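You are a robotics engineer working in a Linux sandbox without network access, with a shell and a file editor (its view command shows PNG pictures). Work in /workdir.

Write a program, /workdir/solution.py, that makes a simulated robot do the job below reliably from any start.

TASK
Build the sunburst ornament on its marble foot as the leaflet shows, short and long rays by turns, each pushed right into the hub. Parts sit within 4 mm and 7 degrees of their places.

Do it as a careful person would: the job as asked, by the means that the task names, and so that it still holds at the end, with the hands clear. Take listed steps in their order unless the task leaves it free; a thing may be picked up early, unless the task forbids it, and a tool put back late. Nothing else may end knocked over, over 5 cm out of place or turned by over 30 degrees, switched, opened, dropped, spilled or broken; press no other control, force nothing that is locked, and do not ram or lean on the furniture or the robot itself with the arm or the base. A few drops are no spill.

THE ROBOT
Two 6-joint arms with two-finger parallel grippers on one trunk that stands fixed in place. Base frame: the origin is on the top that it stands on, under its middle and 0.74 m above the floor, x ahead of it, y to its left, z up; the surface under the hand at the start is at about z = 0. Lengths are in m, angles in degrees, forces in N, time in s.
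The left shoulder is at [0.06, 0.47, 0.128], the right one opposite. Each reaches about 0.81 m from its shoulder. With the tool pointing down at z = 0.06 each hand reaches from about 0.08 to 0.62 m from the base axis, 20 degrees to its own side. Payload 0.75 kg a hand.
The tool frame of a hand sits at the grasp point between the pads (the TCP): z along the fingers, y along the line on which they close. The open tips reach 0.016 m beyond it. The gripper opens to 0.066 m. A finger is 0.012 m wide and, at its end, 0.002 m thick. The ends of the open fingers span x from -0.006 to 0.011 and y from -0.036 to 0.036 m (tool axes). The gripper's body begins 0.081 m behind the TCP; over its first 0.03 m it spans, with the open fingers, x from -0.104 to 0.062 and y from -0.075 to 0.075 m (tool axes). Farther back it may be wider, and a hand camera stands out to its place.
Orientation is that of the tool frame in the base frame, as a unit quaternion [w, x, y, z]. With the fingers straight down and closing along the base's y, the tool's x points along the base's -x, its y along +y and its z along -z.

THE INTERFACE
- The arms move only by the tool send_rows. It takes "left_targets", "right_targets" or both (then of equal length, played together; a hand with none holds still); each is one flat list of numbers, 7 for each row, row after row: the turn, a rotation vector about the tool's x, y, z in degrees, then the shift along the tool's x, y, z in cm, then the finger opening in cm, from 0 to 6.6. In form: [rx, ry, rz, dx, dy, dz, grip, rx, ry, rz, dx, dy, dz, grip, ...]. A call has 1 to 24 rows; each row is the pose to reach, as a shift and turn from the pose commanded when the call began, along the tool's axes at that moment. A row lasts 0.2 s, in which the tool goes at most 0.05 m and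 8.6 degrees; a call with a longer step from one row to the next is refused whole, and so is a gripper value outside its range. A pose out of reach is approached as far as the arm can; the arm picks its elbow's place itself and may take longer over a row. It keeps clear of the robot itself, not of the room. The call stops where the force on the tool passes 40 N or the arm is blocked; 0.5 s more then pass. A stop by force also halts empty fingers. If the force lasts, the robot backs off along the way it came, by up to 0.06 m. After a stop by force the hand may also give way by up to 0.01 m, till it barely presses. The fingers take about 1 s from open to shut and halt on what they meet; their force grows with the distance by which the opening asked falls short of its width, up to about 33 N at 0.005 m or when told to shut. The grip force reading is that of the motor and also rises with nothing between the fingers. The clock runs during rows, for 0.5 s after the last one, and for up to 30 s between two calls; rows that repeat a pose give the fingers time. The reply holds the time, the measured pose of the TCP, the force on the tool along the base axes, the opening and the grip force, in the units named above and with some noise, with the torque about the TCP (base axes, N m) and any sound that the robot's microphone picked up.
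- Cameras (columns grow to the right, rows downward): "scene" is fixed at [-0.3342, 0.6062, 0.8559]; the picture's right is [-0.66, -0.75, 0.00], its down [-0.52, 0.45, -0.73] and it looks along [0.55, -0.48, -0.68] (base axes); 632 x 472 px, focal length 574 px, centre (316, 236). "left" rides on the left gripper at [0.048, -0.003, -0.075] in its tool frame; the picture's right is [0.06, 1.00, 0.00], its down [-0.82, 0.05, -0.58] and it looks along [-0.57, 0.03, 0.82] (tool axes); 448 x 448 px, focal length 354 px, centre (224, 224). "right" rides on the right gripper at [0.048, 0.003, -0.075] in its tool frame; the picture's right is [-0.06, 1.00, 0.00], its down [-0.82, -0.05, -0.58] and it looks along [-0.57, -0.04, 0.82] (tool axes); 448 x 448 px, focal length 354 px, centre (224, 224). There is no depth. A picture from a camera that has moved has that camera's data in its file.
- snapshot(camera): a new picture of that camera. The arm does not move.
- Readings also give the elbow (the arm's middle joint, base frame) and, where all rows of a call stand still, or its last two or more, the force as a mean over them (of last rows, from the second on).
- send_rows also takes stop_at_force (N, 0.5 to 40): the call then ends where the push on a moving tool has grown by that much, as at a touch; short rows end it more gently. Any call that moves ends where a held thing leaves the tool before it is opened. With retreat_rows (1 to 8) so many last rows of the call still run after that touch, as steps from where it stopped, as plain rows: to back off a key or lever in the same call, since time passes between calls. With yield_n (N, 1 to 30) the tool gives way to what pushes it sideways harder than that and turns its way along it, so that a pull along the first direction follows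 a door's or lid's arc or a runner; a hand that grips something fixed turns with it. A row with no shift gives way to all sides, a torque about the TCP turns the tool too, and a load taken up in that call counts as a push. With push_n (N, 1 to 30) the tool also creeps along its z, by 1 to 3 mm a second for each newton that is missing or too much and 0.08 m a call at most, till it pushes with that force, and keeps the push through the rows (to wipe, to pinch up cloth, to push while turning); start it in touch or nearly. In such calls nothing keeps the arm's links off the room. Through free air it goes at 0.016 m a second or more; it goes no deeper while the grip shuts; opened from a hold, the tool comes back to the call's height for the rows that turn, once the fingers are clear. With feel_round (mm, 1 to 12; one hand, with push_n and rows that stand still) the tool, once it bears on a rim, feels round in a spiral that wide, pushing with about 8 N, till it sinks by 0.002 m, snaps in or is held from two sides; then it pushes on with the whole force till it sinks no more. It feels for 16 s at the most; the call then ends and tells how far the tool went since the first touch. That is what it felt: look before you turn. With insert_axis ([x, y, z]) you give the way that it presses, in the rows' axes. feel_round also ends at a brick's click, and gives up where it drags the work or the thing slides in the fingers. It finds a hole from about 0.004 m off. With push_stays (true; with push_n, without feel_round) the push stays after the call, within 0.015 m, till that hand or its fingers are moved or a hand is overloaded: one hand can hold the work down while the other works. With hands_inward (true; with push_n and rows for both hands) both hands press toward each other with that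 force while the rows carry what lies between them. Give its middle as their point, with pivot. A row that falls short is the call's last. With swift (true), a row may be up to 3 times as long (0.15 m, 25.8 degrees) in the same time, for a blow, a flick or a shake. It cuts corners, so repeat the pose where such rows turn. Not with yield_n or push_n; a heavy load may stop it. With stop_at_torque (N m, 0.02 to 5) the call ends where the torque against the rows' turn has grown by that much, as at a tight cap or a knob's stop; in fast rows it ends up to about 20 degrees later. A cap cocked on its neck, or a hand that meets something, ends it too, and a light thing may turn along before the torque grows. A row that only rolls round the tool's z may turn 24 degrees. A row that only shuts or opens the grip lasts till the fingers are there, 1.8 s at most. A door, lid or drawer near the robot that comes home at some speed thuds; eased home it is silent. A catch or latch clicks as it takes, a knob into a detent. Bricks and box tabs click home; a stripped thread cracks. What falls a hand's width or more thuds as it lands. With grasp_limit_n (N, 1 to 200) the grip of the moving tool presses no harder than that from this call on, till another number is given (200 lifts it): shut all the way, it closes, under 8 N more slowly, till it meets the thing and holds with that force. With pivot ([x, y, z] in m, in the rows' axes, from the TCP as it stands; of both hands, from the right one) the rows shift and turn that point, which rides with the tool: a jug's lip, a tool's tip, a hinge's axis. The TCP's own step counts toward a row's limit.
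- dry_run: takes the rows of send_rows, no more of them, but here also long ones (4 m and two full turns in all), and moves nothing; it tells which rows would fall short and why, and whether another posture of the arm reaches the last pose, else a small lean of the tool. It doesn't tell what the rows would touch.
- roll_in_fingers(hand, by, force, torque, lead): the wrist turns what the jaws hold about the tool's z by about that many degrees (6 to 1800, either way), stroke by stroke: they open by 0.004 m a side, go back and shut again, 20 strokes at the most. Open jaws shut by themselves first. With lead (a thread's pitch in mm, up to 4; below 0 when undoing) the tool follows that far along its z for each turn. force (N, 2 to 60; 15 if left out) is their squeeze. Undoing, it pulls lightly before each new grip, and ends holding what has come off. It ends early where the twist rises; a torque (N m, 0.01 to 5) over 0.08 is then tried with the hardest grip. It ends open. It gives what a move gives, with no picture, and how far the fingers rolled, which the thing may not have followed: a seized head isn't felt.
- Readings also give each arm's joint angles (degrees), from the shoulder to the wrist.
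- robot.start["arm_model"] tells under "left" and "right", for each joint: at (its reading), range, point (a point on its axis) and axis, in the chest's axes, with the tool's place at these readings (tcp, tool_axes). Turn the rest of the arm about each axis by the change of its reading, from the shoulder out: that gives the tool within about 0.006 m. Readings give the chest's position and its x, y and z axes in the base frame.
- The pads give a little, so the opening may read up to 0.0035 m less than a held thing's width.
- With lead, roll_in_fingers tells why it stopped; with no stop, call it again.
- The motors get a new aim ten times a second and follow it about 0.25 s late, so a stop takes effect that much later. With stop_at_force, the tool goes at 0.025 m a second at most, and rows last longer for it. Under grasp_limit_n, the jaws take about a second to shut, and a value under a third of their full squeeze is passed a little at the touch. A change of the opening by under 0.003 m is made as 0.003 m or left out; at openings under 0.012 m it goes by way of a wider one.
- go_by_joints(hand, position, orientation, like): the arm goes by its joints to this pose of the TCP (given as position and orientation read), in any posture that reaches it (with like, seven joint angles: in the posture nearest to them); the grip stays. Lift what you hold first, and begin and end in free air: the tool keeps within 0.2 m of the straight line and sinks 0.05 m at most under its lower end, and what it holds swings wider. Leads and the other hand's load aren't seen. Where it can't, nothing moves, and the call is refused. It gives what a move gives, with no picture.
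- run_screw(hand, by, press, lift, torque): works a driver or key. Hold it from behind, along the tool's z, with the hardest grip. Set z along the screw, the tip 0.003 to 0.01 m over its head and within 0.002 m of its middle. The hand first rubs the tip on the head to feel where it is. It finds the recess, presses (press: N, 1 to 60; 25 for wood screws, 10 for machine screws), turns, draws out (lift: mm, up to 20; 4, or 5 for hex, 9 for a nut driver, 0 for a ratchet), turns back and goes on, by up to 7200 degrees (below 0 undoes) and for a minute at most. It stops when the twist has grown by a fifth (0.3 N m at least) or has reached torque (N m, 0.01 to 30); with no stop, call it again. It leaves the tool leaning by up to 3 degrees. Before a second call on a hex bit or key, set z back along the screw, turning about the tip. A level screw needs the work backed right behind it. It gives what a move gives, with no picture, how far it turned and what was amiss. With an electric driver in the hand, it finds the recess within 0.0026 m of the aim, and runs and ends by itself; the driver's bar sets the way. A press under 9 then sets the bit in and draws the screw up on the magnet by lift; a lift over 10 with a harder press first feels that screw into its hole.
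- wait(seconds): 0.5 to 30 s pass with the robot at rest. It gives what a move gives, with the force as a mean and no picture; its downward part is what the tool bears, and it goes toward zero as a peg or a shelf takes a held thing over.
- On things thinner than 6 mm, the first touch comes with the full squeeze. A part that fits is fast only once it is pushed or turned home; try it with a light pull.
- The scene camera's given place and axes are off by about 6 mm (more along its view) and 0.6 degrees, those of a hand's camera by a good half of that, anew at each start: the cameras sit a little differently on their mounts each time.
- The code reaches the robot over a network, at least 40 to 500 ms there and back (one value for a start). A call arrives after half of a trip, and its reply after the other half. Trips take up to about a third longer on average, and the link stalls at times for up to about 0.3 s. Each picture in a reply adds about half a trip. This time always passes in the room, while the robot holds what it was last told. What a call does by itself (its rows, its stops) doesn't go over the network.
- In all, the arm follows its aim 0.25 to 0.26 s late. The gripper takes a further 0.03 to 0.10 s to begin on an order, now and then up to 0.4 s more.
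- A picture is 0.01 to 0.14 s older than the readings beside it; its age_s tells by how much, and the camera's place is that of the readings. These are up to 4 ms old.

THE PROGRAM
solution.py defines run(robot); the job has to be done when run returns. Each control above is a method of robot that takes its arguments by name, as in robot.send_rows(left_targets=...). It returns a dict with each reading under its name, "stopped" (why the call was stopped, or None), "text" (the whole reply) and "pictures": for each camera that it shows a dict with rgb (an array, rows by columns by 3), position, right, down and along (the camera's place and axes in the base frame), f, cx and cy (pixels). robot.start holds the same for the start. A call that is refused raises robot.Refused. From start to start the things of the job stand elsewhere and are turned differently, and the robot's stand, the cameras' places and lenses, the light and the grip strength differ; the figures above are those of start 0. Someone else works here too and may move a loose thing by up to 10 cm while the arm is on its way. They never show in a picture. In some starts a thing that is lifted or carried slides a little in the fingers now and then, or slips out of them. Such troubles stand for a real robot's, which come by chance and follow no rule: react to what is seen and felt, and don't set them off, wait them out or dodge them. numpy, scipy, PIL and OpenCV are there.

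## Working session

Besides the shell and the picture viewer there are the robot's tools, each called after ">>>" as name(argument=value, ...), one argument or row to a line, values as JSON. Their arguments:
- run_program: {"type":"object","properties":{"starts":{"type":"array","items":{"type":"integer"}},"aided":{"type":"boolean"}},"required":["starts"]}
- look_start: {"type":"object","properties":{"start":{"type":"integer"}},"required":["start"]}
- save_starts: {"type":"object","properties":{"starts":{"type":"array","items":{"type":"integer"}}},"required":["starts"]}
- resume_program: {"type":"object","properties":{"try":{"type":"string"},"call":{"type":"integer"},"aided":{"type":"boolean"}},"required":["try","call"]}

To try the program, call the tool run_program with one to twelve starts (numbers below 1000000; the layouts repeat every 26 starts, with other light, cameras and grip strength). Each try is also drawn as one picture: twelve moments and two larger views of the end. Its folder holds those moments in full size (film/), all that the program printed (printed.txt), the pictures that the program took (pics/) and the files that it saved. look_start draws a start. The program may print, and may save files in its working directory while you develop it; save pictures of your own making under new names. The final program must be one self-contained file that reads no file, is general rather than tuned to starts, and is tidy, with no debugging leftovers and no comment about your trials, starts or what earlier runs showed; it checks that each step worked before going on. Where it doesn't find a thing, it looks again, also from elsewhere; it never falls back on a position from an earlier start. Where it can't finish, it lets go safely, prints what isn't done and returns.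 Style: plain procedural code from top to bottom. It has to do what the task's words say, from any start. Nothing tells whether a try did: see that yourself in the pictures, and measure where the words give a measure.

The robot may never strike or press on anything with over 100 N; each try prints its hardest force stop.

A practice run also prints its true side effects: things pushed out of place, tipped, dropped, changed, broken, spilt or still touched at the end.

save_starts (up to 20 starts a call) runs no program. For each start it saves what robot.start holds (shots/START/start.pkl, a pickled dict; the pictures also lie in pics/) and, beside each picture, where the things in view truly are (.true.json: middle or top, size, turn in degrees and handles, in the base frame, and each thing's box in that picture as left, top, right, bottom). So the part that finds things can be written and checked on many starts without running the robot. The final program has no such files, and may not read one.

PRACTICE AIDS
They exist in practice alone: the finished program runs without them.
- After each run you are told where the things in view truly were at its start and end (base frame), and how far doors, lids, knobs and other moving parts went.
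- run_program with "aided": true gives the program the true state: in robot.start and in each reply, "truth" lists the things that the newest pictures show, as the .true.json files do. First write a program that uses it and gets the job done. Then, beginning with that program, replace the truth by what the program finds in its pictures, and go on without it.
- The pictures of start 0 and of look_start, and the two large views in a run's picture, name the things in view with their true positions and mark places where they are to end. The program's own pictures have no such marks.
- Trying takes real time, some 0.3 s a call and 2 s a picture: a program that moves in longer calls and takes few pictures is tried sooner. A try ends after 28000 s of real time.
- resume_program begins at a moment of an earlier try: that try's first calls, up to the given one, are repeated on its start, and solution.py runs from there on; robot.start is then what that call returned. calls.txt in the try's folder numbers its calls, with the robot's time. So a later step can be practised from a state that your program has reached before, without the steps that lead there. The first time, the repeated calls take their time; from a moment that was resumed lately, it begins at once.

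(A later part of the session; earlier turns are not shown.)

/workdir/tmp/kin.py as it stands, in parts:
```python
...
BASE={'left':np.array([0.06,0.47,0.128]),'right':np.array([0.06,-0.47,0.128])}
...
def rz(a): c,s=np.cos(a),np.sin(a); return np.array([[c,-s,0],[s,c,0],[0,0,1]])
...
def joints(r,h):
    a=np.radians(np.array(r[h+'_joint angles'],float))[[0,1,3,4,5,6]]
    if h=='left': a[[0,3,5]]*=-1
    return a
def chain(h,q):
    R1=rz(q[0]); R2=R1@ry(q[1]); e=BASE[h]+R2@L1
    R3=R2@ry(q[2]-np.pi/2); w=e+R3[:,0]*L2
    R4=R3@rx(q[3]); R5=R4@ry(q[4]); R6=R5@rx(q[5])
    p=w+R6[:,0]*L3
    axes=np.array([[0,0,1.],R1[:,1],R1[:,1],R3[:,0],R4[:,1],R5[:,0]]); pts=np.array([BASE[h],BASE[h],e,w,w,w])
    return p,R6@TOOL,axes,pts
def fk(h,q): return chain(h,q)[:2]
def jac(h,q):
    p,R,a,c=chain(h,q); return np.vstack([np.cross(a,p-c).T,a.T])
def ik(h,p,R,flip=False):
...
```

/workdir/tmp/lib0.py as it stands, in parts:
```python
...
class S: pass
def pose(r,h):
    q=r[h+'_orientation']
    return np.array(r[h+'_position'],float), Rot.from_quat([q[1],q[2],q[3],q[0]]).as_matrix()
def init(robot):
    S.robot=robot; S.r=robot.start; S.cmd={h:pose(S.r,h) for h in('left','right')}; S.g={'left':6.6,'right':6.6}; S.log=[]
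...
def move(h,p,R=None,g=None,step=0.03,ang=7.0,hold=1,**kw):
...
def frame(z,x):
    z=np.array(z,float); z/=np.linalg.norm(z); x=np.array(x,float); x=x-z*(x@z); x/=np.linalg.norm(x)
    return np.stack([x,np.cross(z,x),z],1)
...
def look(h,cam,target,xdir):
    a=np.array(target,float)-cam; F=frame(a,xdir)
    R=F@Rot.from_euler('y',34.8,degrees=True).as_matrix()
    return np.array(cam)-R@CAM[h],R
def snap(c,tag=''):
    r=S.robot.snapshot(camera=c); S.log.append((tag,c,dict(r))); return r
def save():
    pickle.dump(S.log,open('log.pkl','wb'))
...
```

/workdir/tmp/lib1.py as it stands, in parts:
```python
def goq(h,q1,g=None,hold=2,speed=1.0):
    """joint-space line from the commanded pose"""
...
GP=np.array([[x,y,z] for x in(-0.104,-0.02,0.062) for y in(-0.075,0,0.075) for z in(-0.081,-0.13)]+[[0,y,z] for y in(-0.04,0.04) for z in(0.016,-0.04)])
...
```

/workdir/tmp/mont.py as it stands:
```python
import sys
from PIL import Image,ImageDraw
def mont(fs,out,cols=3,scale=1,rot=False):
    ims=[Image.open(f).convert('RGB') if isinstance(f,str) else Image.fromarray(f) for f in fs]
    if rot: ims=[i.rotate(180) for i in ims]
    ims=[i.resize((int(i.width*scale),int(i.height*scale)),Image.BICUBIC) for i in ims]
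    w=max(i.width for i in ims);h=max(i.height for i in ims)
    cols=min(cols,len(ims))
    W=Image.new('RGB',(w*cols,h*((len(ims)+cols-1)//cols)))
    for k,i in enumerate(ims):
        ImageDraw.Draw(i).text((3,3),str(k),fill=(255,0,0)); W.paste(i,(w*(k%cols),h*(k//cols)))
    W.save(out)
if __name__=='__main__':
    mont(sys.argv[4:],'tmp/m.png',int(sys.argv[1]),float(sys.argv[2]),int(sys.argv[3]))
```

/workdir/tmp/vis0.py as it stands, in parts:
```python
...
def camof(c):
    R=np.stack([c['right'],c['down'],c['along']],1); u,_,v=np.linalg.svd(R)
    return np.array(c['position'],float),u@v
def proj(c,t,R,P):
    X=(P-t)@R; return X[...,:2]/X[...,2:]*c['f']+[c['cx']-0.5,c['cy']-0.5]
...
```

>>> run_program(
  starts=[0],
)

```text
start 0: the program ran to its end; ended at 62 s after 353 calls; force stops 0; side effects: none; picture: runs/010_start0/film.png
truly, at the start (base frame, m): large bead middle [0.284, -0.04, 0.016], turned -83.0 degrees; small bead middle [-0.032, 0.208, 0.011], turned -84.0 degrees; round hub middle [0.067, 0.238, 0.064], turned -122.0 degrees; short ray middle [0.181, -0.237, 0.049], turned -61.0 degrees; long ray middle [0.237, -0.234, 0.066], turned -61.0 degrees; short ray middle [0.202, -0.276, 0.049], turned -61.0 degrees; long ray middle [0.256, -0.271, 0.066], turned -61.0 degrees; short ray middle [0.223, -0.315, 0.049], turned -61.0 degrees; long ray middle [0.281, -0.309, 0.066], turned -61.0 degrees; short ray middle [0.244, -0.353, 0.049], turned -61.0 degrees; leaflet middle [0.409, 0.375, 0.133], turned -92.0 degrees; ray holder middle [0.235, -0.283, 0.014], turned -61.0 degrees; marble foot middle [0.14, 0.0, 0.053], turned -90.0 degrees; hub holder middle [0.067, 0.238, 0.019], turned -122.0 degrees
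truly, at the end (base frame, m): large bead middle [0.284, -0.04, 0.016], turned -83.0 degrees; small bead middle [-0.032, 0.208, 0.011], turned -84.0 degrees; round hub middle [0.067, 0.238, 0.064], turned -122.0 degrees; short ray middle [0.181, -0.237, 0.049], turned -61.0 degrees; long ray middle [0.237, -0.234, 0.066], turned -61.0 degrees; short ray middle [0.202, -0.276, 0.049], turned -61.0 degrees; long ray middle [0.256, -0.271, 0.066], turned -61.0 degrees; short ray middle [0.223, -0.315, 0.049], turned -61.0 degrees; long ray middle [0.281, -0.309, 0.066], turned -61.0 degrees; short ray middle [0.244, -0.353, 0.049], turned -61.0 degrees; marble foot middle [0.14, 0.0, 0.053], turned -90.0 degrees; leaflet middle [0.409, 0.375, 0.133], turned -92.0 degrees; ray holder middle [0.235, -0.283, 0.014], turned -61.0 degrees; hub holder middle [0.067, 0.238, 0.019], turned -122.0 degrees
-160 every row is in reach
-120 every row is in reach
-80 every row is in reach
-40 every row is in reach
0 every row is in reach
40 every row is in reach
80 every row is in reach
120 every row is in reach
160 every row is in reach
```

```bash
cd /workdir; cat > tmp/sc.py <<'E'
import sys; sys.path.insert(0,'tmp')
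from kin import *; from plot import *; import pickle,glob,re,collections
np.set_printoptions(precision=3,suppress=True,linewidth=170)
D=pickle.load(open('runs/010_start0/d.pkl','rb'))
OK=[];BAD=[];C=collections.Counter()
for k,(qs,t) in enumerate(D):
    m=re.search(r'\(row (\d+): (.*?); short by ([\d.]+) m and ([\d.]+)',t)
    if not m: OK+=list(qs[3::2]); C['ok',k<170]+=1; continue
    i=int(m[1])-1; C[m[2],k<170]+=1; OK+=list(qs[max(0,i-1)::-2]) if i else []
    if 'body' in m[2]: BAD.append((qs[i-1],qs[i],k<170,float(m[3]),float(m[4])))
if __name__=='__main__':
  print(C)
  for a,b,f,d,ang in BAD[:25]+BAD[-15:]:
    p,R,_,c=chain('right',a); print(np.degrees(a).round(),p,'z',R[:,2].round(2),'x',R[:,0].round(2),'w',c[3].round(2))
E
python3 tmp/sc.py
```

```text
Counter({("the arm would meet the robot's body", False): 164, ('ok', True): 97, ("the arm would meet the robot's body", True): 62, ('joint 6 at its end (1 is at the shoulder)', True): 8, ('ok', False): 6, ("the arm can't take that pose from this posture", True): 2, ('joint 4 at its end (1 is at the shoulder)', True): 1})
[ 76. -28. 132. -71.  89.  11.] [ 0.29  -0.333  0.282] z [ 0.9  -0.31 -0.32] x [-0.3  -0.95  0.07] w [ 0.11 -0.27  0.35]
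[ 75.  -6. 126. -25.  45. 100.] [ 0.206 -0.153  0.1  ] z [ 0.36  0.2  -0.91] x [-0.92  0.19 -0.33] w [ 0.13 -0.19  0.28]
[ 54. -38. 149.   1.  68.  65.] [ 0.142 -0.348  0.096] z [-0.01  0.03 -1.  ] x [-0.98  0.18  0.01] w [ 0.14 -0.35  0.3 ]
[ 77. -26. 133. -64.  81. 107.] [ 0.281 -0.298  0.246] z [ 0.87 -0.17 -0.46] x [-0.44  0.13 -0.89] w [ 0.11 -0.26  0.34]
[ 77.  14. 142. -40.  92. -86.] [ 0.21  -0.389  0.076] z [ 0.47 -0.83 -0.28] x [0.86 0.37 0.34] w [ 0.12 -0.22  0.13]
[ 76. -56. 152. -50.  58. -52.] [ 0.229 -0.33   0.198] z [ 0.75  0.31 -0.59] x [ 0.61 -0.65  0.44] w [ 0.08 -0.39  0.32]
[ 73. -11. 145. -20.  70. -73.] [ 0.164 -0.35   0.052] z [ 0.2  -0.45 -0.87] x [ 0.88 -0.3   0.36] w [ 0.12 -0.26  0.23]
[ 75. -35. 111. -45.  52.  52.] [ 0.249 -0.195  0.402] z [ 0.73  0.56 -0.39] x [-0.35 -0.18 -0.92] w [ 0.1  -0.31  0.48]
[ 55.   7. 143. -19.  64. -36.] [ 0.191 -0.387 -0.002] z [-0.05 -0.59 -0.81] x [ 0.26 -0.79  0.56] w [ 0.2  -0.27  0.16]
[ 76.  -3. 140.  29.  72.  89.] [ 0.012 -0.281  0.054] z [-0.55 -0.27 -0.79] x [-0.77  0.54  0.35] w [ 0.12 -0.23  0.21]
[ 75. -26. 113.  39.  43.  50.] [ 0.072 -0.088  0.341] z [-0.22  0.84 -0.49] x [-0.97 -0.2   0.09] w [ 0.12 -0.26  0.44]
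[ 28.  11. 138. -16.  75. -25.] [ 0.208 -0.452  0.016] z [-0.46 -0.54 -0.71] x [-0.27 -0.68  0.69] w [ 0.3  -0.34  0.16]
[ 75. -34. 140.  11.  84.  26.] [ 0.058 -0.329  0.132] z [-0.23 -0.12 -0.97] x [-0.66 -0.72  0.24] w [ 0.1  -0.31  0.32]
[ 77.  -2. 135. -30.  90. -67.] [ 0.193 -0.346  0.099] z [ 0.35 -0.69 -0.63] x [ 0.78 -0.15  0.61] w [ 0.12 -0.21  0.22]
[  77.   -0.  135.   41.   96. -108.] [-0.033 -0.291  0.126] z [-0.78 -0.43 -0.46] x [ 0.62 -0.39 -0.68] w [ 0.12 -0.2   0.22]
[ 70. -51. 101.  59.  85. -39.] [-0.062 -0.305  0.486] z [-0.67  0.66 -0.34] x [ 0.17 -0.31 -0.94] w [ 0.07 -0.44  0.55]
[ 75. -12. 103. -46.  64. -92.] [ 0.284 -0.136  0.3  ] z [ 0.74  0.23 -0.63] x [ 0.67 -0.12  0.74] w [ 0.14 -0.18  0.43]
[ 78. -23. 144. -53.  59.  14.] [ 0.243 -0.275  0.131] z [ 0.71  0.02 -0.71] x [ 0.05 -1.    0.02] w [ 0.1  -0.28  0.27]
[ 28. -13. 156. -40.  49. 106.] [ 0.242 -0.484  0.018] z [ 0.16 -0.46 -0.87] x [-0.63  0.63 -0.45] w [ 0.21 -0.39  0.19]
[ 76. -57. 152.  47. 104.  47.] [-0.073 -0.416  0.188] z [-0.76 -0.11 -0.64] x [-0.51 -0.51  0.69] w [ 0.08 -0.39  0.32]
[ 67.  11. 120.  73.  98. 149.] [-0.001 -0.132  0.193] z [-0.99  0.11 -0.13] x [ 0.14  0.97 -0.2 ] w [ 0.2  -0.15  0.22]
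[ 76. -23. 113. -34. 108. 137.] [ 0.204 -0.323  0.27 ] z [ 0.44 -0.42 -0.79] x [-0.26  0.79 -0.56] w [ 0.12 -0.24  0.43]
[  40.  -31.  157.  -45.   76. -118.] [ 0.221 -0.512  0.099] z [ 0.28 -0.66 -0.7 ] x [0.95 0.08 0.3 ] w [ 0.17 -0.38  0.24]
[  19.  -39.  153.   27.   91. -102.] [ 0.083 -0.365  0.117] z [-0.5   0.31 -0.81] x [ 0.3  -0.81 -0.5 ] w [ 0.18 -0.43  0.28]
[ 45.   3. 136.   8.  95. -77.] [ 0.118 -0.37   0.084] z [-0.66 -0.47 -0.58] x [ 0.52 -0.85  0.08] w [ 0.25 -0.28  0.2 ]
[76.  9. 85. -4. 70. -6.] [ 0.18  -0.023  0.203] z [ 0.12  0.26 -0.96] x [-0.1  -0.96 -0.28] w [ 0.16 -0.07  0.39]
[76.  9. 83.  4. 71.  2.] [ 0.161 -0.016  0.211] z [ 0.01  0.29 -0.96] x [-0.29 -0.91 -0.28] w [ 0.16 -0.07  0.4 ]
[76. 10. 83. -1. 71.  4.] [ 0.174 -0.019  0.208] z [ 0.09  0.27 -0.96] x [-0.28 -0.92 -0.29] w [ 0.16 -0.07  0.4 ]
[76. 10. 84.  2. 70. -4.] [ 0.165 -0.019  0.197] z [ 0.03  0.26 -0.96] x [-0.17 -0.95 -0.27] w [ 0.16 -0.07  0.39]
[ 77.  13.  87.  -6.  67. -13.] [ 0.188 -0.02   0.166] z [ 0.15  0.21 -0.97] x [ 0.03 -0.98 -0.21] w [ 0.16 -0.06  0.36]
[77. 12. 84. -3. 72. -7.] [ 0.174 -0.024  0.18 ] z [ 0.09  0.18 -0.98] x [-0.09 -0.98 -0.19] w [ 0.16 -0.06  0.38]
[77. 12. 86. -6. 68. -3.] [ 0.183 -0.021  0.17 ] z [ 0.14  0.2  -0.97] x [-0.14 -0.96 -0.22] w [ 0.16 -0.06  0.36]
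[76. 11. 84. -1. 69.  1.] [ 0.174 -0.017  0.192] z [ 0.08  0.26 -0.96] x [-0.24 -0.93 -0.27] w [ 0.16 -0.07  0.38]
[76. 10. 84. -4. 68. -5.] [ 0.183 -0.014  0.205] z [ 0.13  0.29 -0.95] x [-0.11 -0.95 -0.3 ] w [ 0.16 -0.07  0.39]
[76. 12. 83. -5. 67. 13.] [ 0.189 -0.007  0.194] z [ 0.16  0.28 -0.95] x [-0.4  -0.86 -0.32] w [ 0.16 -0.06  0.38]
[76. 10. 86.  3. 70. -1.] [ 0.16  -0.022  0.192] z [ 0.01  0.26 -0.97] x [-0.24 -0.94 -0.25] w [ 0.16 -0.07  0.39]
[ 77.  10.  87.   5.  74. -20.] [ 0.144 -0.037  0.181] z [-0.04  0.17 -0.98] x [ 0.1  -0.98 -0.18] w [ 0.15 -0.07  0.38]
[77. 13. 82. -4. 69. 45.] [ 0.183 -0.007  0.188] z [ 0.13  0.25 -0.96] x [-0.83 -0.5  -0.24] w [ 0.16 -0.06  0.38]
[77. 10. 84. -3. 71.  2.] [ 0.175 -0.021  0.205] z [ 0.11  0.26 -0.96] x [-0.24 -0.93 -0.28] w [ 0.15 -0.07  0.4 ]
[76. 11. 84. -3. 70.  0.] [ 0.182 -0.02   0.187] z [ 0.11  0.23 -0.97] x [-0.21 -0.94 -0.25] w [ 0.16 -0.07  0.38]
```

```bash
cd /workdir; cat > tmp/t.py <<'E'
from sc import *
print(sorted(round(float(np.degrees(b[0][0])),1) for b in BAD)[::6])
print(sorted(round(float(np.degrees(b[1][0])),1) for b in BAD)[::6])
print(np.sort(np.degrees(np.array(OK)[:,0]))[-20:].round(1))
o=[]
for qs,t in D:
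    if 'body' in t and np.degrees(qs[-1][0])>77: o.append((np.degrees(qs[-1][0]).round(),np.degrees(qs[-1][1]).round(),t[28:]))
o.sort()
for x in o[::12]: print(x[0],x[1],re.sub(r'row \d+, (\d+, )+','row ..',x[2]))
E
python3 tmp/t.py
```

```text
[5.5, 27.6, 42.6, 61.4, 69.9, 73.1, 75.1, 75.6, 75.9, 76.0, 76.1, 76.1, 76.2, 76.2, 76.3, 76.3, 76.3, 76.4, 76.4, 76.4, 76.5, 76.5, 76.5, 76.5, 76.6, 76.6, 76.6, 76.6, 76.6, 76.7, 76.7, 76.8, 76.8, 76.8, 76.9, 76.9, 77.0, 77.1]
[3.8, 27.0, 42.7, 63.2, 71.2, 75.0, 76.7, 76.8, 76.8, 76.9, 77.0, 77.0, 77.1, 77.1, 77.2, 77.2, 77.2, 77.3, 77.3, 77.4, 77.4, 77.4, 77.5, 77.6, 77.6, 77.6, 77.7, 77.7, 77.7, 77.8, 77.8, 77.9, 77.9, 78.0, 78.1, 78.2, 78.4, 79.2]
[76.9 76.9 76.9 76.9 76.9 76.9 76.9 76.9 76.9 77.  77.  77.  77.  77.  77.1 77.1 77.1 77.2 77.3 77.8]
77.0 -59.0  row 24 (row 24: the arm would meet the robot's body; short by 0.011 m and 4.0 degrees; no clear posture reaches the last pose from here; it does with the tool turned by [-7.0, 9.0, 10.0] degrees about the base axes)
79.0 -2.0  row 23, 24 (row 23: the arm would meet the robot's body; short by 0.007 m and 1.0 degrees; no clear posture reaches the last pose from here; it does with the tool turned by [-6.0, 13.0, 5.0] degrees about the base axes)
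81.0 14.0  row ..24 (row 7: the arm would meet the robot's body; short by 0.01 m and 2.0 degrees; no clear posture reaches the last pose from here)
83.0 19.0  row ..24 (row 22: the arm would meet the robot's body; short by 0.003 m and 160.0 degrees; no clear posture reaches the last pose from here; it does with the tool turned by [-8.0, -6.0, -11.0] degrees about the base axes)
86.0 43.0  row ..24 (row 4: the arm would meet the robot's body; short by 0.003 m and 1.0 degrees; no clear posture reaches the last pose from here)
88.0 21.0  row ..24 (row 4: the arm would meet the robot's body; short by 0.012 m and 4.0 degrees; no clear posture reaches the last pose from here)
90.0 5.0  row ..24 (row 4: the arm would meet the robot's body; short by 0.004 m and 3.0 degrees; no clear posture reaches the last pose from here; it does with the tool turned by [3.0, 20.0, 22.0] degrees about the base axes)
92.0 44.0  row ..24 (row 3: the arm would meet the robot's body; short by 0.008 m and 2.0 degrees; no clear posture reaches the last pose from here)
95.0 3.0  row ..24 (row 3: the arm would meet the robot's body; short by 0.019 m and 3.0 degrees; no clear posture reaches the last pose from here)
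97.0 7.0  row ..24 (row 16: the arm would meet the robot's body; short by 0.01 m and 3.0 degrees; no clear posture reaches the last pose from here)
98.0 15.0  row ..24 (row 2: the arm would meet the robot's body; short by 0.004 m and 2.0 degrees; no clear posture reaches the last pose from here)
100.0 -46.0  row ..24 (row 15: the arm would meet the robot's body; short by 0.006 m and 1.0 degrees; no clear posture reaches the last pose from here; it does with the tool turned by [-5.0, 1.0, 14.0] degrees about the base axes)
102.0 14.0  row ..24 (row 2: the arm would meet the robot's body; short by 0.009 m and 3.0 degrees; no clear posture reaches the last pose from here)
105.0 27.0  row ..24 (row 2: the arm would meet the robot's body; short by 0.008 m and 2.0 degrees; no clear posture reaches the last pose from here)
107.0 9.0  row ..24 (row 2: the arm would meet the robot's body; short by 0.011 m and 6.0 degrees; no clear posture reaches the last pose from here)
109.0 -2.0  row ..24 (row 2: the arm would meet the robot's body; short by 0.02 m and 5.0 degrees; no clear posture reaches the last pose from here)
113.0 3.0  row ..24 (row 2: the arm would meet the robot's body; short by 0.009 m and 7.0 degrees; no clear posture reaches the last pose from here)
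```

```bash
cd /workdir; cat > tmp/e6.py <<'E'
import re
def probe(h,qs):
    p0,R0=S.cmd[h]; rows=[]
    for q in qs:
        p,R=fk(h,q); rows+=list(Rot.from_matrix(R0.T@R).as_rotvec(degrees=True))+list(100*R0.T@(p-p0))+[S.g[h]]
    return re.sub(r'row (\d+), (\d+, )+',r'row \1..',S.robot.dry_run(**{h+'_targets':[float(x) for x in rows]})['text'])
def run(robot):
    init(robot); rng=np.random.default_rng(1)
    move('left',S.cmd['left'][0]+[-0.03,0,0.1])
    h='right'
    q=np.radians([40,-20,90,0,90,0]); goq(h,q,hold=3)
    print('out',probe(h,[q+np.radians([-8*k,0,0,0,0,0]) for k in range(1,25)]))
    print('in',probe(h,[q+np.radians([5*k,0,0,0,0,0]) for k in range(1,25)]))
    for a in(80,90,100,110,125,150):
        q1=np.radians([a,-20,90,0,90,0]); p,R=fk(h,q1); print(a,probe(h,[q1]))
        x=Rot.from_matrix(R).as_quat()
        try:
            S.r=robot.go_by_joints(hand=h,position=[float(v) for v in p],orientation=[float(x[i]) for i in(3,0,1,2)]); print('went',S.r['right_joint angles'],S.r['stopped']); S.cmd[h]=pose(S.r,h)
            qq=joints(S.r,h); print('then',probe(h,[qq+np.radians([2*k,0,0,0,0,0]) for k in range(1,10)]))
        except robot.Refused as e: print('refused',e)
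E
cat tmp/kin.py tmp/lib0.py tmp/lib1.py tmp/e6.py > solution.py
```

```text
(no output)
```

>>> run_program(
  starts=[0],
)

```text
start 0: the program ran to its end; ended at 6 s after 16 calls; force stops 0; side effects: none; picture: runs/011_start0/film.png
truly, at the start (base frame, m): large bead middle [0.284, -0.04, 0.016], turned -83.0 degrees; small bead middle [-0.032, 0.208, 0.011], turned -84.0 degrees; round hub middle [0.067, 0.238, 0.064], turned -122.0 degrees; short ray middle [0.181, -0.237, 0.049], turned -61.0 degrees; long ray middle [0.237, -0.234, 0.066], turned -61.0 degrees; short ray middle [0.202, -0.276, 0.049], turned -61.0 degrees; long ray middle [0.256, -0.271, 0.066], turned -61.0 degrees; short ray middle [0.223, -0.315, 0.049], turned -61.0 degrees; long ray middle [0.281, -0.309, 0.066], turned -61.0 degrees; short ray middle [0.244, -0.353, 0.049], turned -61.0 degrees; leaflet middle [0.409, 0.375, 0.133], turned -92.0 degrees; ray holder middle [0.235, -0.283, 0.014], turned -61.0 degrees; marble foot middle [0.14, 0.0, 0.053], turned -90.0 degrees; hub holder middle [0.067, 0.238, 0.019], turned -122.0 degrees
truly, at the end (base frame, m): large bead middle [0.284, -0.04, 0.016], turned -83.0 degrees; small bead middle [-0.032, 0.208, 0.011], turned -84.0 degrees; round hub middle [0.067, 0.238, 0.064], turned -122.0 degrees; short ray middle [0.181, -0.237, 0.049], turned -61.0 degrees; long ray middle [0.237, -0.234, 0.066], turned -61.0 degrees; short ray middle [0.202, -0.276, 0.049], turned -61.0 degrees; long ray middle [0.256, -0.271, 0.066], turned -61.0 degrees; short ray middle [0.223, -0.315, 0.049], turned -61.0 degrees; long ray middle [0.281, -0.309, 0.066], turned -61.0 degrees; short ray middle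 [0.244, -0.353, 0.049], turned -61.0 degrees; leaflet middle [0.409, 0.375, 0.133], turned -92.0 degrees; ray holder middle [0.235, -0.283, 0.014], turned -61.0 degrees
out right hand would fall short: row 14..24 (row 14: the arm would meet the robot's body; short by 0.039 m and 8.0 degrees; no clear posture reaches the last pose from here)
in right hand would fall short: row 8..24 (row 8: the arm would meet the robot's body; short by 0.02 m and 4.0 degrees; no clear posture reaches the last pose from here)
80 right hand would fall short: row 1 (row 1: the arm would meet the robot's body; short by 0.024 m and 5.0 degrees; no clear posture reaches the last pose from here; it does with the tool turned by [-9.0, 12.0, 4.0] degrees about the base axes)
refused it found no way there; nothing moved
90 right hand would fall short: row 1 (row 1: the arm would meet the robot's body; short by 0.077 m and 15.0 degrees; no clear posture reaches the last pose from here; it does with the tool turned by [0.0, 28.0, 10.0] degrees about the base axes)
refused it found no way there; nothing moved
100 right hand would fall short: row 1 (row 1: the arm would meet the robot's body; short by 0.128 m and 25.0 degrees; no clear posture reaches the last pose from here)
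refused it found no way there; nothing moved
110 right hand would fall short: row 1 (row 1: the arm would meet the robot's body; short by 0.172 m and 34.0 degrees; no clear posture reaches the last pose from here)
refused it found no way there; nothing moved
125 right hand would fall short: row 1 (row 1: the arm would meet the robot's body; short by 0.232 m and 47.0 degrees; no clear posture reaches the last pose from here)
refused it found no way there; nothing moved
150 right hand would fall short: row 1 (row 1: the arm would meet the robot's body; short by 0.304 m and 67.0 degrees; no clear posture reaches the last pose from here)
refused it found no way there; nothing moved
```

```bash
cd /workdir; cat $(ls -d runs/* | tail -1)/printed.txt | cut -c1-400 | head -8
```

```text
out right hand would fall short: row 14..24 (row 14: the arm would meet the robot's body; short by 0.039 m and 8.0 degrees; no clear posture reaches the last pose from here)
in right hand would fall short: row 8..24 (row 8: the arm would meet the robot's body; short by 0.02 m and 4.0 degrees; no clear posture reaches the last pose from here)
80 right hand would fall short: row 1 (row 1: the arm would meet the robot's body; short by 0.024 m and 5.0 degrees; no clear posture reaches the last pose from here; it does with the tool turned by [-9.0, 12.0, 4.0] degrees about the base axes)
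refused it found no way there; nothing moved
90 right hand would fall short: row 1 (row 1: the arm would meet the robot's body; short by 0.077 m and 15.0 degrees; no clear posture reaches the last pose from here; it does with the tool turned by [0.0, 28.0, 10.0] degrees about the base axes)
refused it found no way there; nothing moved
100 right hand would fall short: row 1 (row 1: the arm would meet the robot's body; short by 0.128 m and 25.0 degrees; no clear posture reaches the last pose from here)
refused it found no way there; nothing moved
```

```bash
cd /workdir; cat > tmp/e7.py <<'E'
def clear2(h,q,obs):
    if not -66<np.degrees(q[0])*(1 if h=='right' else -1)<75: return False
    p,R=fk(h,q); P=p+GP@R.T
    if P[:,2].min()<0.05: return False
    for c,r,z in obs:
        if np.any((np.hypot(P[:,0]-c[0],P[:,1]-c[1])<r+0.05)&(P[:,2]<z+0.02)): return False
    if np.any((P[:,0]>0.29)&(P[:,1]>0.12)&(P[:,2]<0.30)): return False
    if np.any(np.hypot(P[:,0]+0.2*P[:,2],P[:,1])<0.08): return False
    if np.any(np.hypot(P[:,0]-0.06,P[:,1]-BASE[h][1])<0.14): return False
    return True
def run(robot):
    init(robot); rng=np.random.default_rng(2)
    move('left',S.cmd['left'][0]+[-0.03,0,0.1])
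    PARK={h:ik(h,np.array([0.30,s*0.42,0.33]),frame([0,0,-1],[-1,0,0])) for h,s in(('left',1),('right',-1))}
    goq('left',PARK['left']); goq('right',PARK['right'])
    obs=[((0.067,0.238),0.06,0.105),((0.14,0),0.06,0.105),((0.235,-0.283),0.09,0.125)]
    for h,s,TG in(('left',1,[('hub',[0.067,0.238,0.07],14,0.11,0.19),('sbead',[-0.032,0.208,0.011],3,0.15,0.25),('post',[0.14,0,0.09],6,0.1,0.16)]),('right',-1,[('lbead',[0.284,-0.04,0.016],6,0.11,0.16),('rays',[0.235,-0.283,0.07],12,0.14,0.22)])):
        q=ik(h,np.array([0.25,s*0.2,0.28]),frame([0,0,-1],[0,s,0])); goq(h,q); qh=q
        for tag,tg,N,d0,d1 in TG:
            n=0
            for tries in range(30000):
                d=rng.normal(size=3); d[2]=abs(d[2]); d/=np.linalg.norm(d)
                if n%2 and d[2]>0.6 and tries<20000: continue
                p,R=look(h,tg+d*rng.uniform(d0,d1),tg,rng.normal(size=3)+[0,0,-0.5])
                q1=ik(h,p,R)
                if q1 is None or q1[4]<0.2 or not clear2(h,q1,obs) or not all(clear2(h,q+(q1-q)*s,obs) for s in np.linspace(0.05,1,20)): continue
                ok=goq(h,q1); q=joints(S.r,h)
                r=snap(h,tag); S.log[-1][2].update(move=dict(S.r),qc=q1,ok=ok); n+=1
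                if n==N: break
            move(h,S.cmd[h][0]+[0.03,0,0.08]); goq(h,qh); q=qh
        goq(h,PARK[h])
    p,R=look('right',np.array([0.3,-0.22,0.27]),[0.26,0.06,0.27],[0,0,-1]); q=ik('right',p,R); q=ik('right',p,R,True) if q is None else q; print(np.degrees(q)); goq('right',q)
    for yaw,g in((0,6.6),(90,6.6),(90,2.0),(45,2.0),(-90,0),(0,0)):
        goq('left',ik('left',np.array([0.24,0.06,0.2]),rz(np.radians(yaw))@frame([0,0,-1],[-1,0,0])),g=g,hold=6)
        snap('right','grip'); S.log[-1][2].update(move=dict(S.r)); snap('left','own'); S.log[-1][2].update(move=dict(S.r))
    save()
E
cat tmp/kin.py tmp/lib0.py tmp/lib1.py tmp/e7.py > solution.py
```

```text
(no output)
```

>>> run_program(
  starts=[0],
)

```text
start 0: the program ran to its end; ended at 199 s after 106 calls; force stops 0; side effects: none; picture: runs/012_start0/film.png
truly, at the start (base frame, m): large bead middle [0.284, -0.04, 0.016], turned -83.0 degrees; small bead middle [-0.032, 0.208, 0.011], turned -84.0 degrees; round hub middle [0.067, 0.238, 0.064], turned -122.0 degrees; short ray middle [0.181, -0.237, 0.049], turned -61.0 degrees; long ray middle [0.237, -0.234, 0.066], turned -61.0 degrees; short ray middle [0.202, -0.276, 0.049], turned -61.0 degrees; long ray middle [0.256, -0.271, 0.066], turned -61.0 degrees; short ray middle [0.223, -0.315, 0.049], turned -61.0 degrees; long ray middle [0.281, -0.309, 0.066], turned -61.0 degrees; short ray middle [0.244, -0.353, 0.049], turned -61.0 degrees; leaflet middle [0.409, 0.375, 0.133], turned -92.0 degrees; ray holder middle [0.235, -0.283, 0.014], turned -61.0 degrees; marble foot middle [0.14, 0.0, 0.053], turned -90.0 degrees; hub holder middle [0.067, 0.238, 0.019], turned -122.0 degrees
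truly, at the end (base frame, m): large bead middle [0.284, -0.04, 0.016], turned -83.0 degrees; small bead middle [-0.032, 0.208, 0.011], turned -84.0 degrees; round hub middle [0.067, 0.238, 0.064], turned -122.0 degrees; short ray middle [0.181, -0.237, 0.049], turned -61.0 degrees; long ray middle [0.237, -0.234, 0.066], turned -61.0 degrees; short ray middle [0.202, -0.276, 0.049], turned -61.0 degrees; long ray middle [0.256, -0.271, 0.066], turned -61.0 degrees; short ray middle [0.223, -0.315, 0.049], turned -61.0 degrees; long ray middle [0.281, -0.309, 0.066], turned -61.0 degrees; short ray middle [0.244, -0.353, 0.049], turned -61.0 degrees; marble foot middle [0.14, 0.0, 0.053], turned -90.0 degrees; ray holder middle [0.235, -0.283, 0.014], turned -61.0 degrees; hub holder middle [0.067, 0.238, 0.019], turned -122.0 degrees; leaflet middle [0.409, 0.375, 0.133], turned -92.0 degrees
[ 34.79    -8.7095 108.8817  55.9097  62.3903 -83.0627]
```

```bash
cd /workdir; cat > tmp/t.py <<'E'
import sys; sys.path.insert(0,'tmp')
from mont import mont
import pickle,numpy as np,glob
L=pickle.load(open(sorted(glob.glob('runs/*/log.pkl'))[-1],'rb'))
print([t for t,h,r in L])
mont([r['pictures'][h]['rgb'][::-1,::-1] for t,h,r in L if t=='grip'],'tmp/m.png',3,1.1)
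E
python3 tmp/t.py
```

```text
['hub', 'hub', 'hub', 'hub', 'hub', 'hub', 'hub', 'hub', 'hub', 'hub', 'hub', 'hub', 'post', 'post', 'post', 'post', 'post', 'post', 'lbead', 'lbead', 'lbead', 'rays', 'rays', 'rays', 'rays', 'rays', 'rays', 'rays', 'rays', 'rays', 'rays', 'rays', 'rays', 'grip', 'own', 'grip', 'own', 'grip', 'own', 'grip', 'own', 'grip', 'own', 'grip', 'own']
```

View /workdir/tmp/m.png

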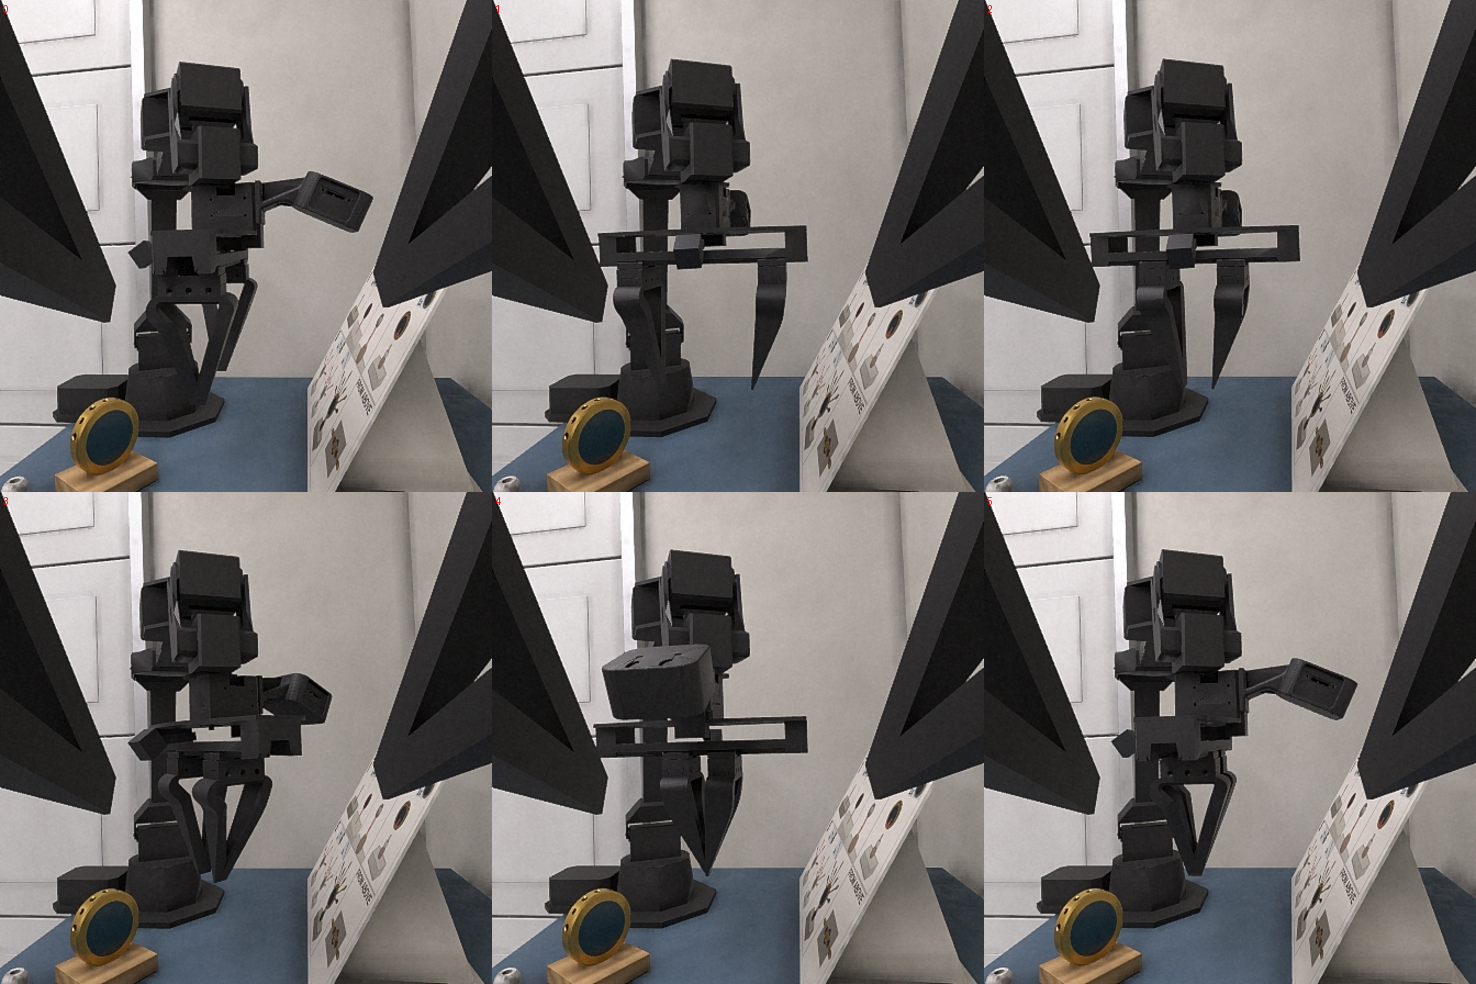

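```bash
cd /workdir; cat > tmp/cal4.py <<'E'
import sys; sys.path.insert(0,'tmp')
from cal1 import *
from scipy.optimize import least_squares
def mountof(h):
    s=1 if h=='left' else -1; R=rz(-s*np.radians(3.465))@np.stack([[0,1,0],[-np.cos(0.6132),0,-np.sin(0.6132)],[-np.sin(0.6132),0,np.cos(0.6132)]],1)
    return np.array([0.04793,-s*0.0029,-0.0747]),R
def q_of(h,c,flip=False):
    mt,mR=mountof(h); t,Rc=camof(c); R=Rc@mR.T; return ik(h,t-R@mt,R,flip)
def tool(h,q,x):
    p,R=fk(h,q+x[:6]); B=Rot.from_rotvec(x[15:18]).as_matrix(); return BASE[h]+B@(p-BASE[h])+x[12:15],B@R
def camp(h,q,x):
    mt,mR=mountof(h); p,R=tool(h,q,x); return p+R@(mt+x[6:9]),R@Rot.from_rotvec(x[9:12]).as_matrix()@mR
if __name__=='__main__':
    views,g=pickle.load(open('runs/006_start0/fit2.pkl','rb')); X={}
    for h in('left','right'):
        V=[v for v in views if v['h']==h]
        for v in V: v['q']=q_of(h,v['c']); v['L']=np.linalg.cholesky(v['A']).T
        def res(x):
            o=[]
            for v in V:
                t,R=camp(h,v['q'],x); o.append(v['L']@np.r_[t-v['t'],Rot.from_matrix(R@v['R'].T).as_rotvec()])
            return np.r_[np.concatenate(o),x/np.r_[[0.03]*6,[0.003]*3,[0.006]*3,[0.005]*3,[0.005]*3]]
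        s=least_squares(res,np.zeros(18),x_scale=0.01); x=X[h]=s.x
        print(h,s.cost,'off',np.degrees(x[:6]),'mt',x[6:9]*1000,np.degrees(x[9:12]),'B',x[12:15]*1000,np.degrees(x[15:]))
        print('   sd',np.sqrt(np.diag(np.linalg.inv(s.jac.T@s.jac)))*np.r_[[57.3]*6,[1000]*3,[57.3]*3,[1000]*3,[57.3]*3])
    pickle.dump(X,open('tmp/X0.pkl','wb'))
    L=pickle.load(open('runs/012_start0/log.pkl','rb')); G=[r for t,h,r in L if t=='grip']; O=[r for t,h,r in L if t=='own']; ims=[]
    for k,ax,off in((5,0,0),(2,1,0),(4,1,0)):
        c=G[k]['pictures']['right']; t,R=camp('right',q_of('right',c),X['right']); p,Rt=tool('left',q_of('left',O[k]['pictures']['left']),X['left'])
        print(k,G[k]['move']['left_gripper_width'],'eye in tool',Rt.T@(t-p))
        a,z=np.meshgrid(np.arange(-120,90,0.4),np.arange(-240,30,0.4)); P=np.zeros(a.shape+(3,)); P[...,ax]=a/1000; P[...,2]=z/1000
        uv=proj(c,t,R,P@Rt.T+p).astype(np.float32); im=cv2.remap((255*(c['rgb']/255.)**0.55).astype(np.uint8),uv[...,0],uv[...,1],cv2.INTER_CUBIC)
        for v in range(-240,100,20):
            col=(255,0,0) if v==0 else(0,200,0); x=int((v+120)/0.4); y=int((v+240)/0.4)
            if 0<=x<im.shape[1]: im[::3,x]=col; cv2.putText(im,str(v),(x+1,im.shape[0]-4),0,0.35,(0,0,255))
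            if 0<=y<im.shape[0]: im[y,::3]=col; cv2.putText(im,str(v),(0,y-2),0,0.35,(0,0,255))
        ims.append(im)
    mont(ims,'tmp/m.png',3,1)
E
python3 tmp/cal4.py
```

```text
left 152.65940486062357 off [ 0.29 -0.51  0.32 -0.87  1.    1.64] mt [ 0.29 -0.38  1.28] [-0.3  -0.4   0.07] B [ 4.1   0.68 -2.36] [ 0.57 -0.17  0.01]
   sd [0.28 0.15 0.02 0.02 0.02 0.34 0.08 0.3  0.12 0.02 0.02 0.34 0.22 0.1  0.22 0.14 0.06 0.28]
right 119.5190733262448 off [-0.79 -0.08 -0.14  2.63  1.23 -2.34] mt [0.71 0.68 3.49] [ 0.24  0.35 -0.1 ] B [ 3.83 -1.54 -2.72] [-0.01  0.02 -0.02]
   sd [0.29 0.09 0.03 0.01 0.02 0.34 0.09 0.3  0.13 0.02 0.02 0.34 0.31 0.13 0.24 0.07 0.04 0.28]
5 0.0 eye in tool [-0.07 -0.28 -0.08]
2 0.0204 eye in tool [ 0.28 -0.07 -0.08]
4 0.0 eye in tool [-0.28  0.07 -0.08]
```

View /workdir/tmp/m.png

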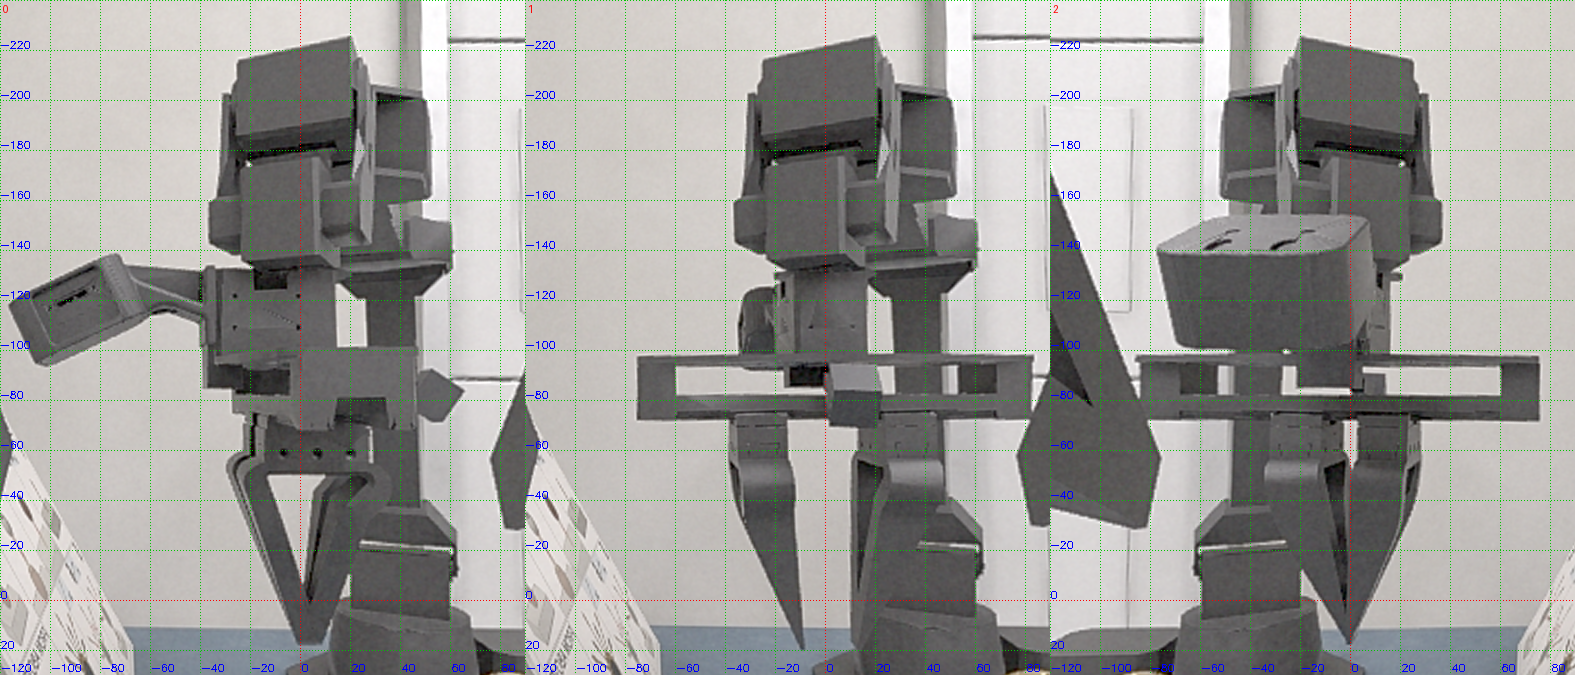

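```bash
cd /workdir; cat > tmp/t.py <<'E'
import sys; sys.path.insert(0,'tmp')
from cal4 import *
X=pickle.load(open('tmp/X0.pkl','rb')); L=pickle.load(open('runs/012_start0/log.pkl','rb'))
V=[]
for tag,h,r in L:
    c=r['pictures'][h]; t,R=camp(h,q_of(h,c),X[h]); V.append(dict(tag=tag,h=h,c=c,t=t,R=R))
pickle.dump(V,open('tmp/V12.pkl','wb'))
def rect(v,o,ea,eb,A,B,res,grid=10):
    a,b=np.meshgrid(np.arange(A[0],A[1],res),np.arange(B[1],B[0],-res)); P=o+(a[...,None]*ea+b[...,None]*eb)/1000
    uv=proj(v['c'],v['t'],v['R'],P).astype(np.float32); im=cv2.remap((255*(v['c']['rgb']/255.)**0.7).astype(np.uint8),uv[...,0],uv[...,1],cv2.INTER_CUBIC)
    for k in range(-200,200,grid):
        x=int((k-A[0])/res); y=int((B[1]-k)/res); col=(255,0,0) if k==0 else(0,200,0)
        if 0<=x<im.shape[1]: im[::4,x]=col
        if 0<=y<im.shape[0]: im[y,::4]=col; cv2.putText(im,str(k),(0,y-2),0,0.35,(255,255,255))
    return im
def side(tag,o,zc,A,B,res):
    o=np.array(o); W=[v for v in V if v['tag']==tag]
    def sc(v):
        d=v['t']-o-[0,0,zc]; uv=proj(v['c'],v['t'],v['R'],o+[0,0,zc]); return abs(d[2])/np.linalg.norm(d)+np.linalg.norm(d)+(abs(uv[0]-224)>100)
    v=min(W,key=sc); d=v['t']-o; ea=np.cross([0,0,1],d); ea/=np.linalg.norm(ea); print(tag,d-[0,0,zc]); return rect(v,o,ea,np.array([0,0,1.]),A,B,res)
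ims=[side('rays',[0.256,-0.271,0],0.1,(-15,15),(0,130),0.17),side('rays',[0.202,-0.276,0],0.07,(-15,15),(0,130),0.17),side('post',[0.14,0,0],0.1,(-15,15),(0,130),0.17),side('lbead',[0.284,-0.04,0],0.02,(-25,25),(-10,120),0.17)]
u=rz(np.radians(-122.24))[:,0]; n=rz(np.radians(-122.24))[:,1]; o=np.array([0.0668,0.239,0])
v=max([v for v in V if v['tag']=='hub'],key=lambda v:abs((v['t']-o)@n)); s=np.sign((v['t']-o)@n); ims.append(rect(v,o+s*n*0.009,u,np.array([0,0,1.]),(-50,50),(-10,120),0.17))
cv2.imwrite('tmp/m.png',np.hstack([i[:764] for i in ims])[...,::-1])
E
python3 tmp/t.py
```

```text
rays [ 0.05 -0.09  0.14]
rays [ 0.14 -0.03  0.17]
post [ 0.09 -0.04  0.11]
lbead [ 0.04 -0.09  0.11]
```

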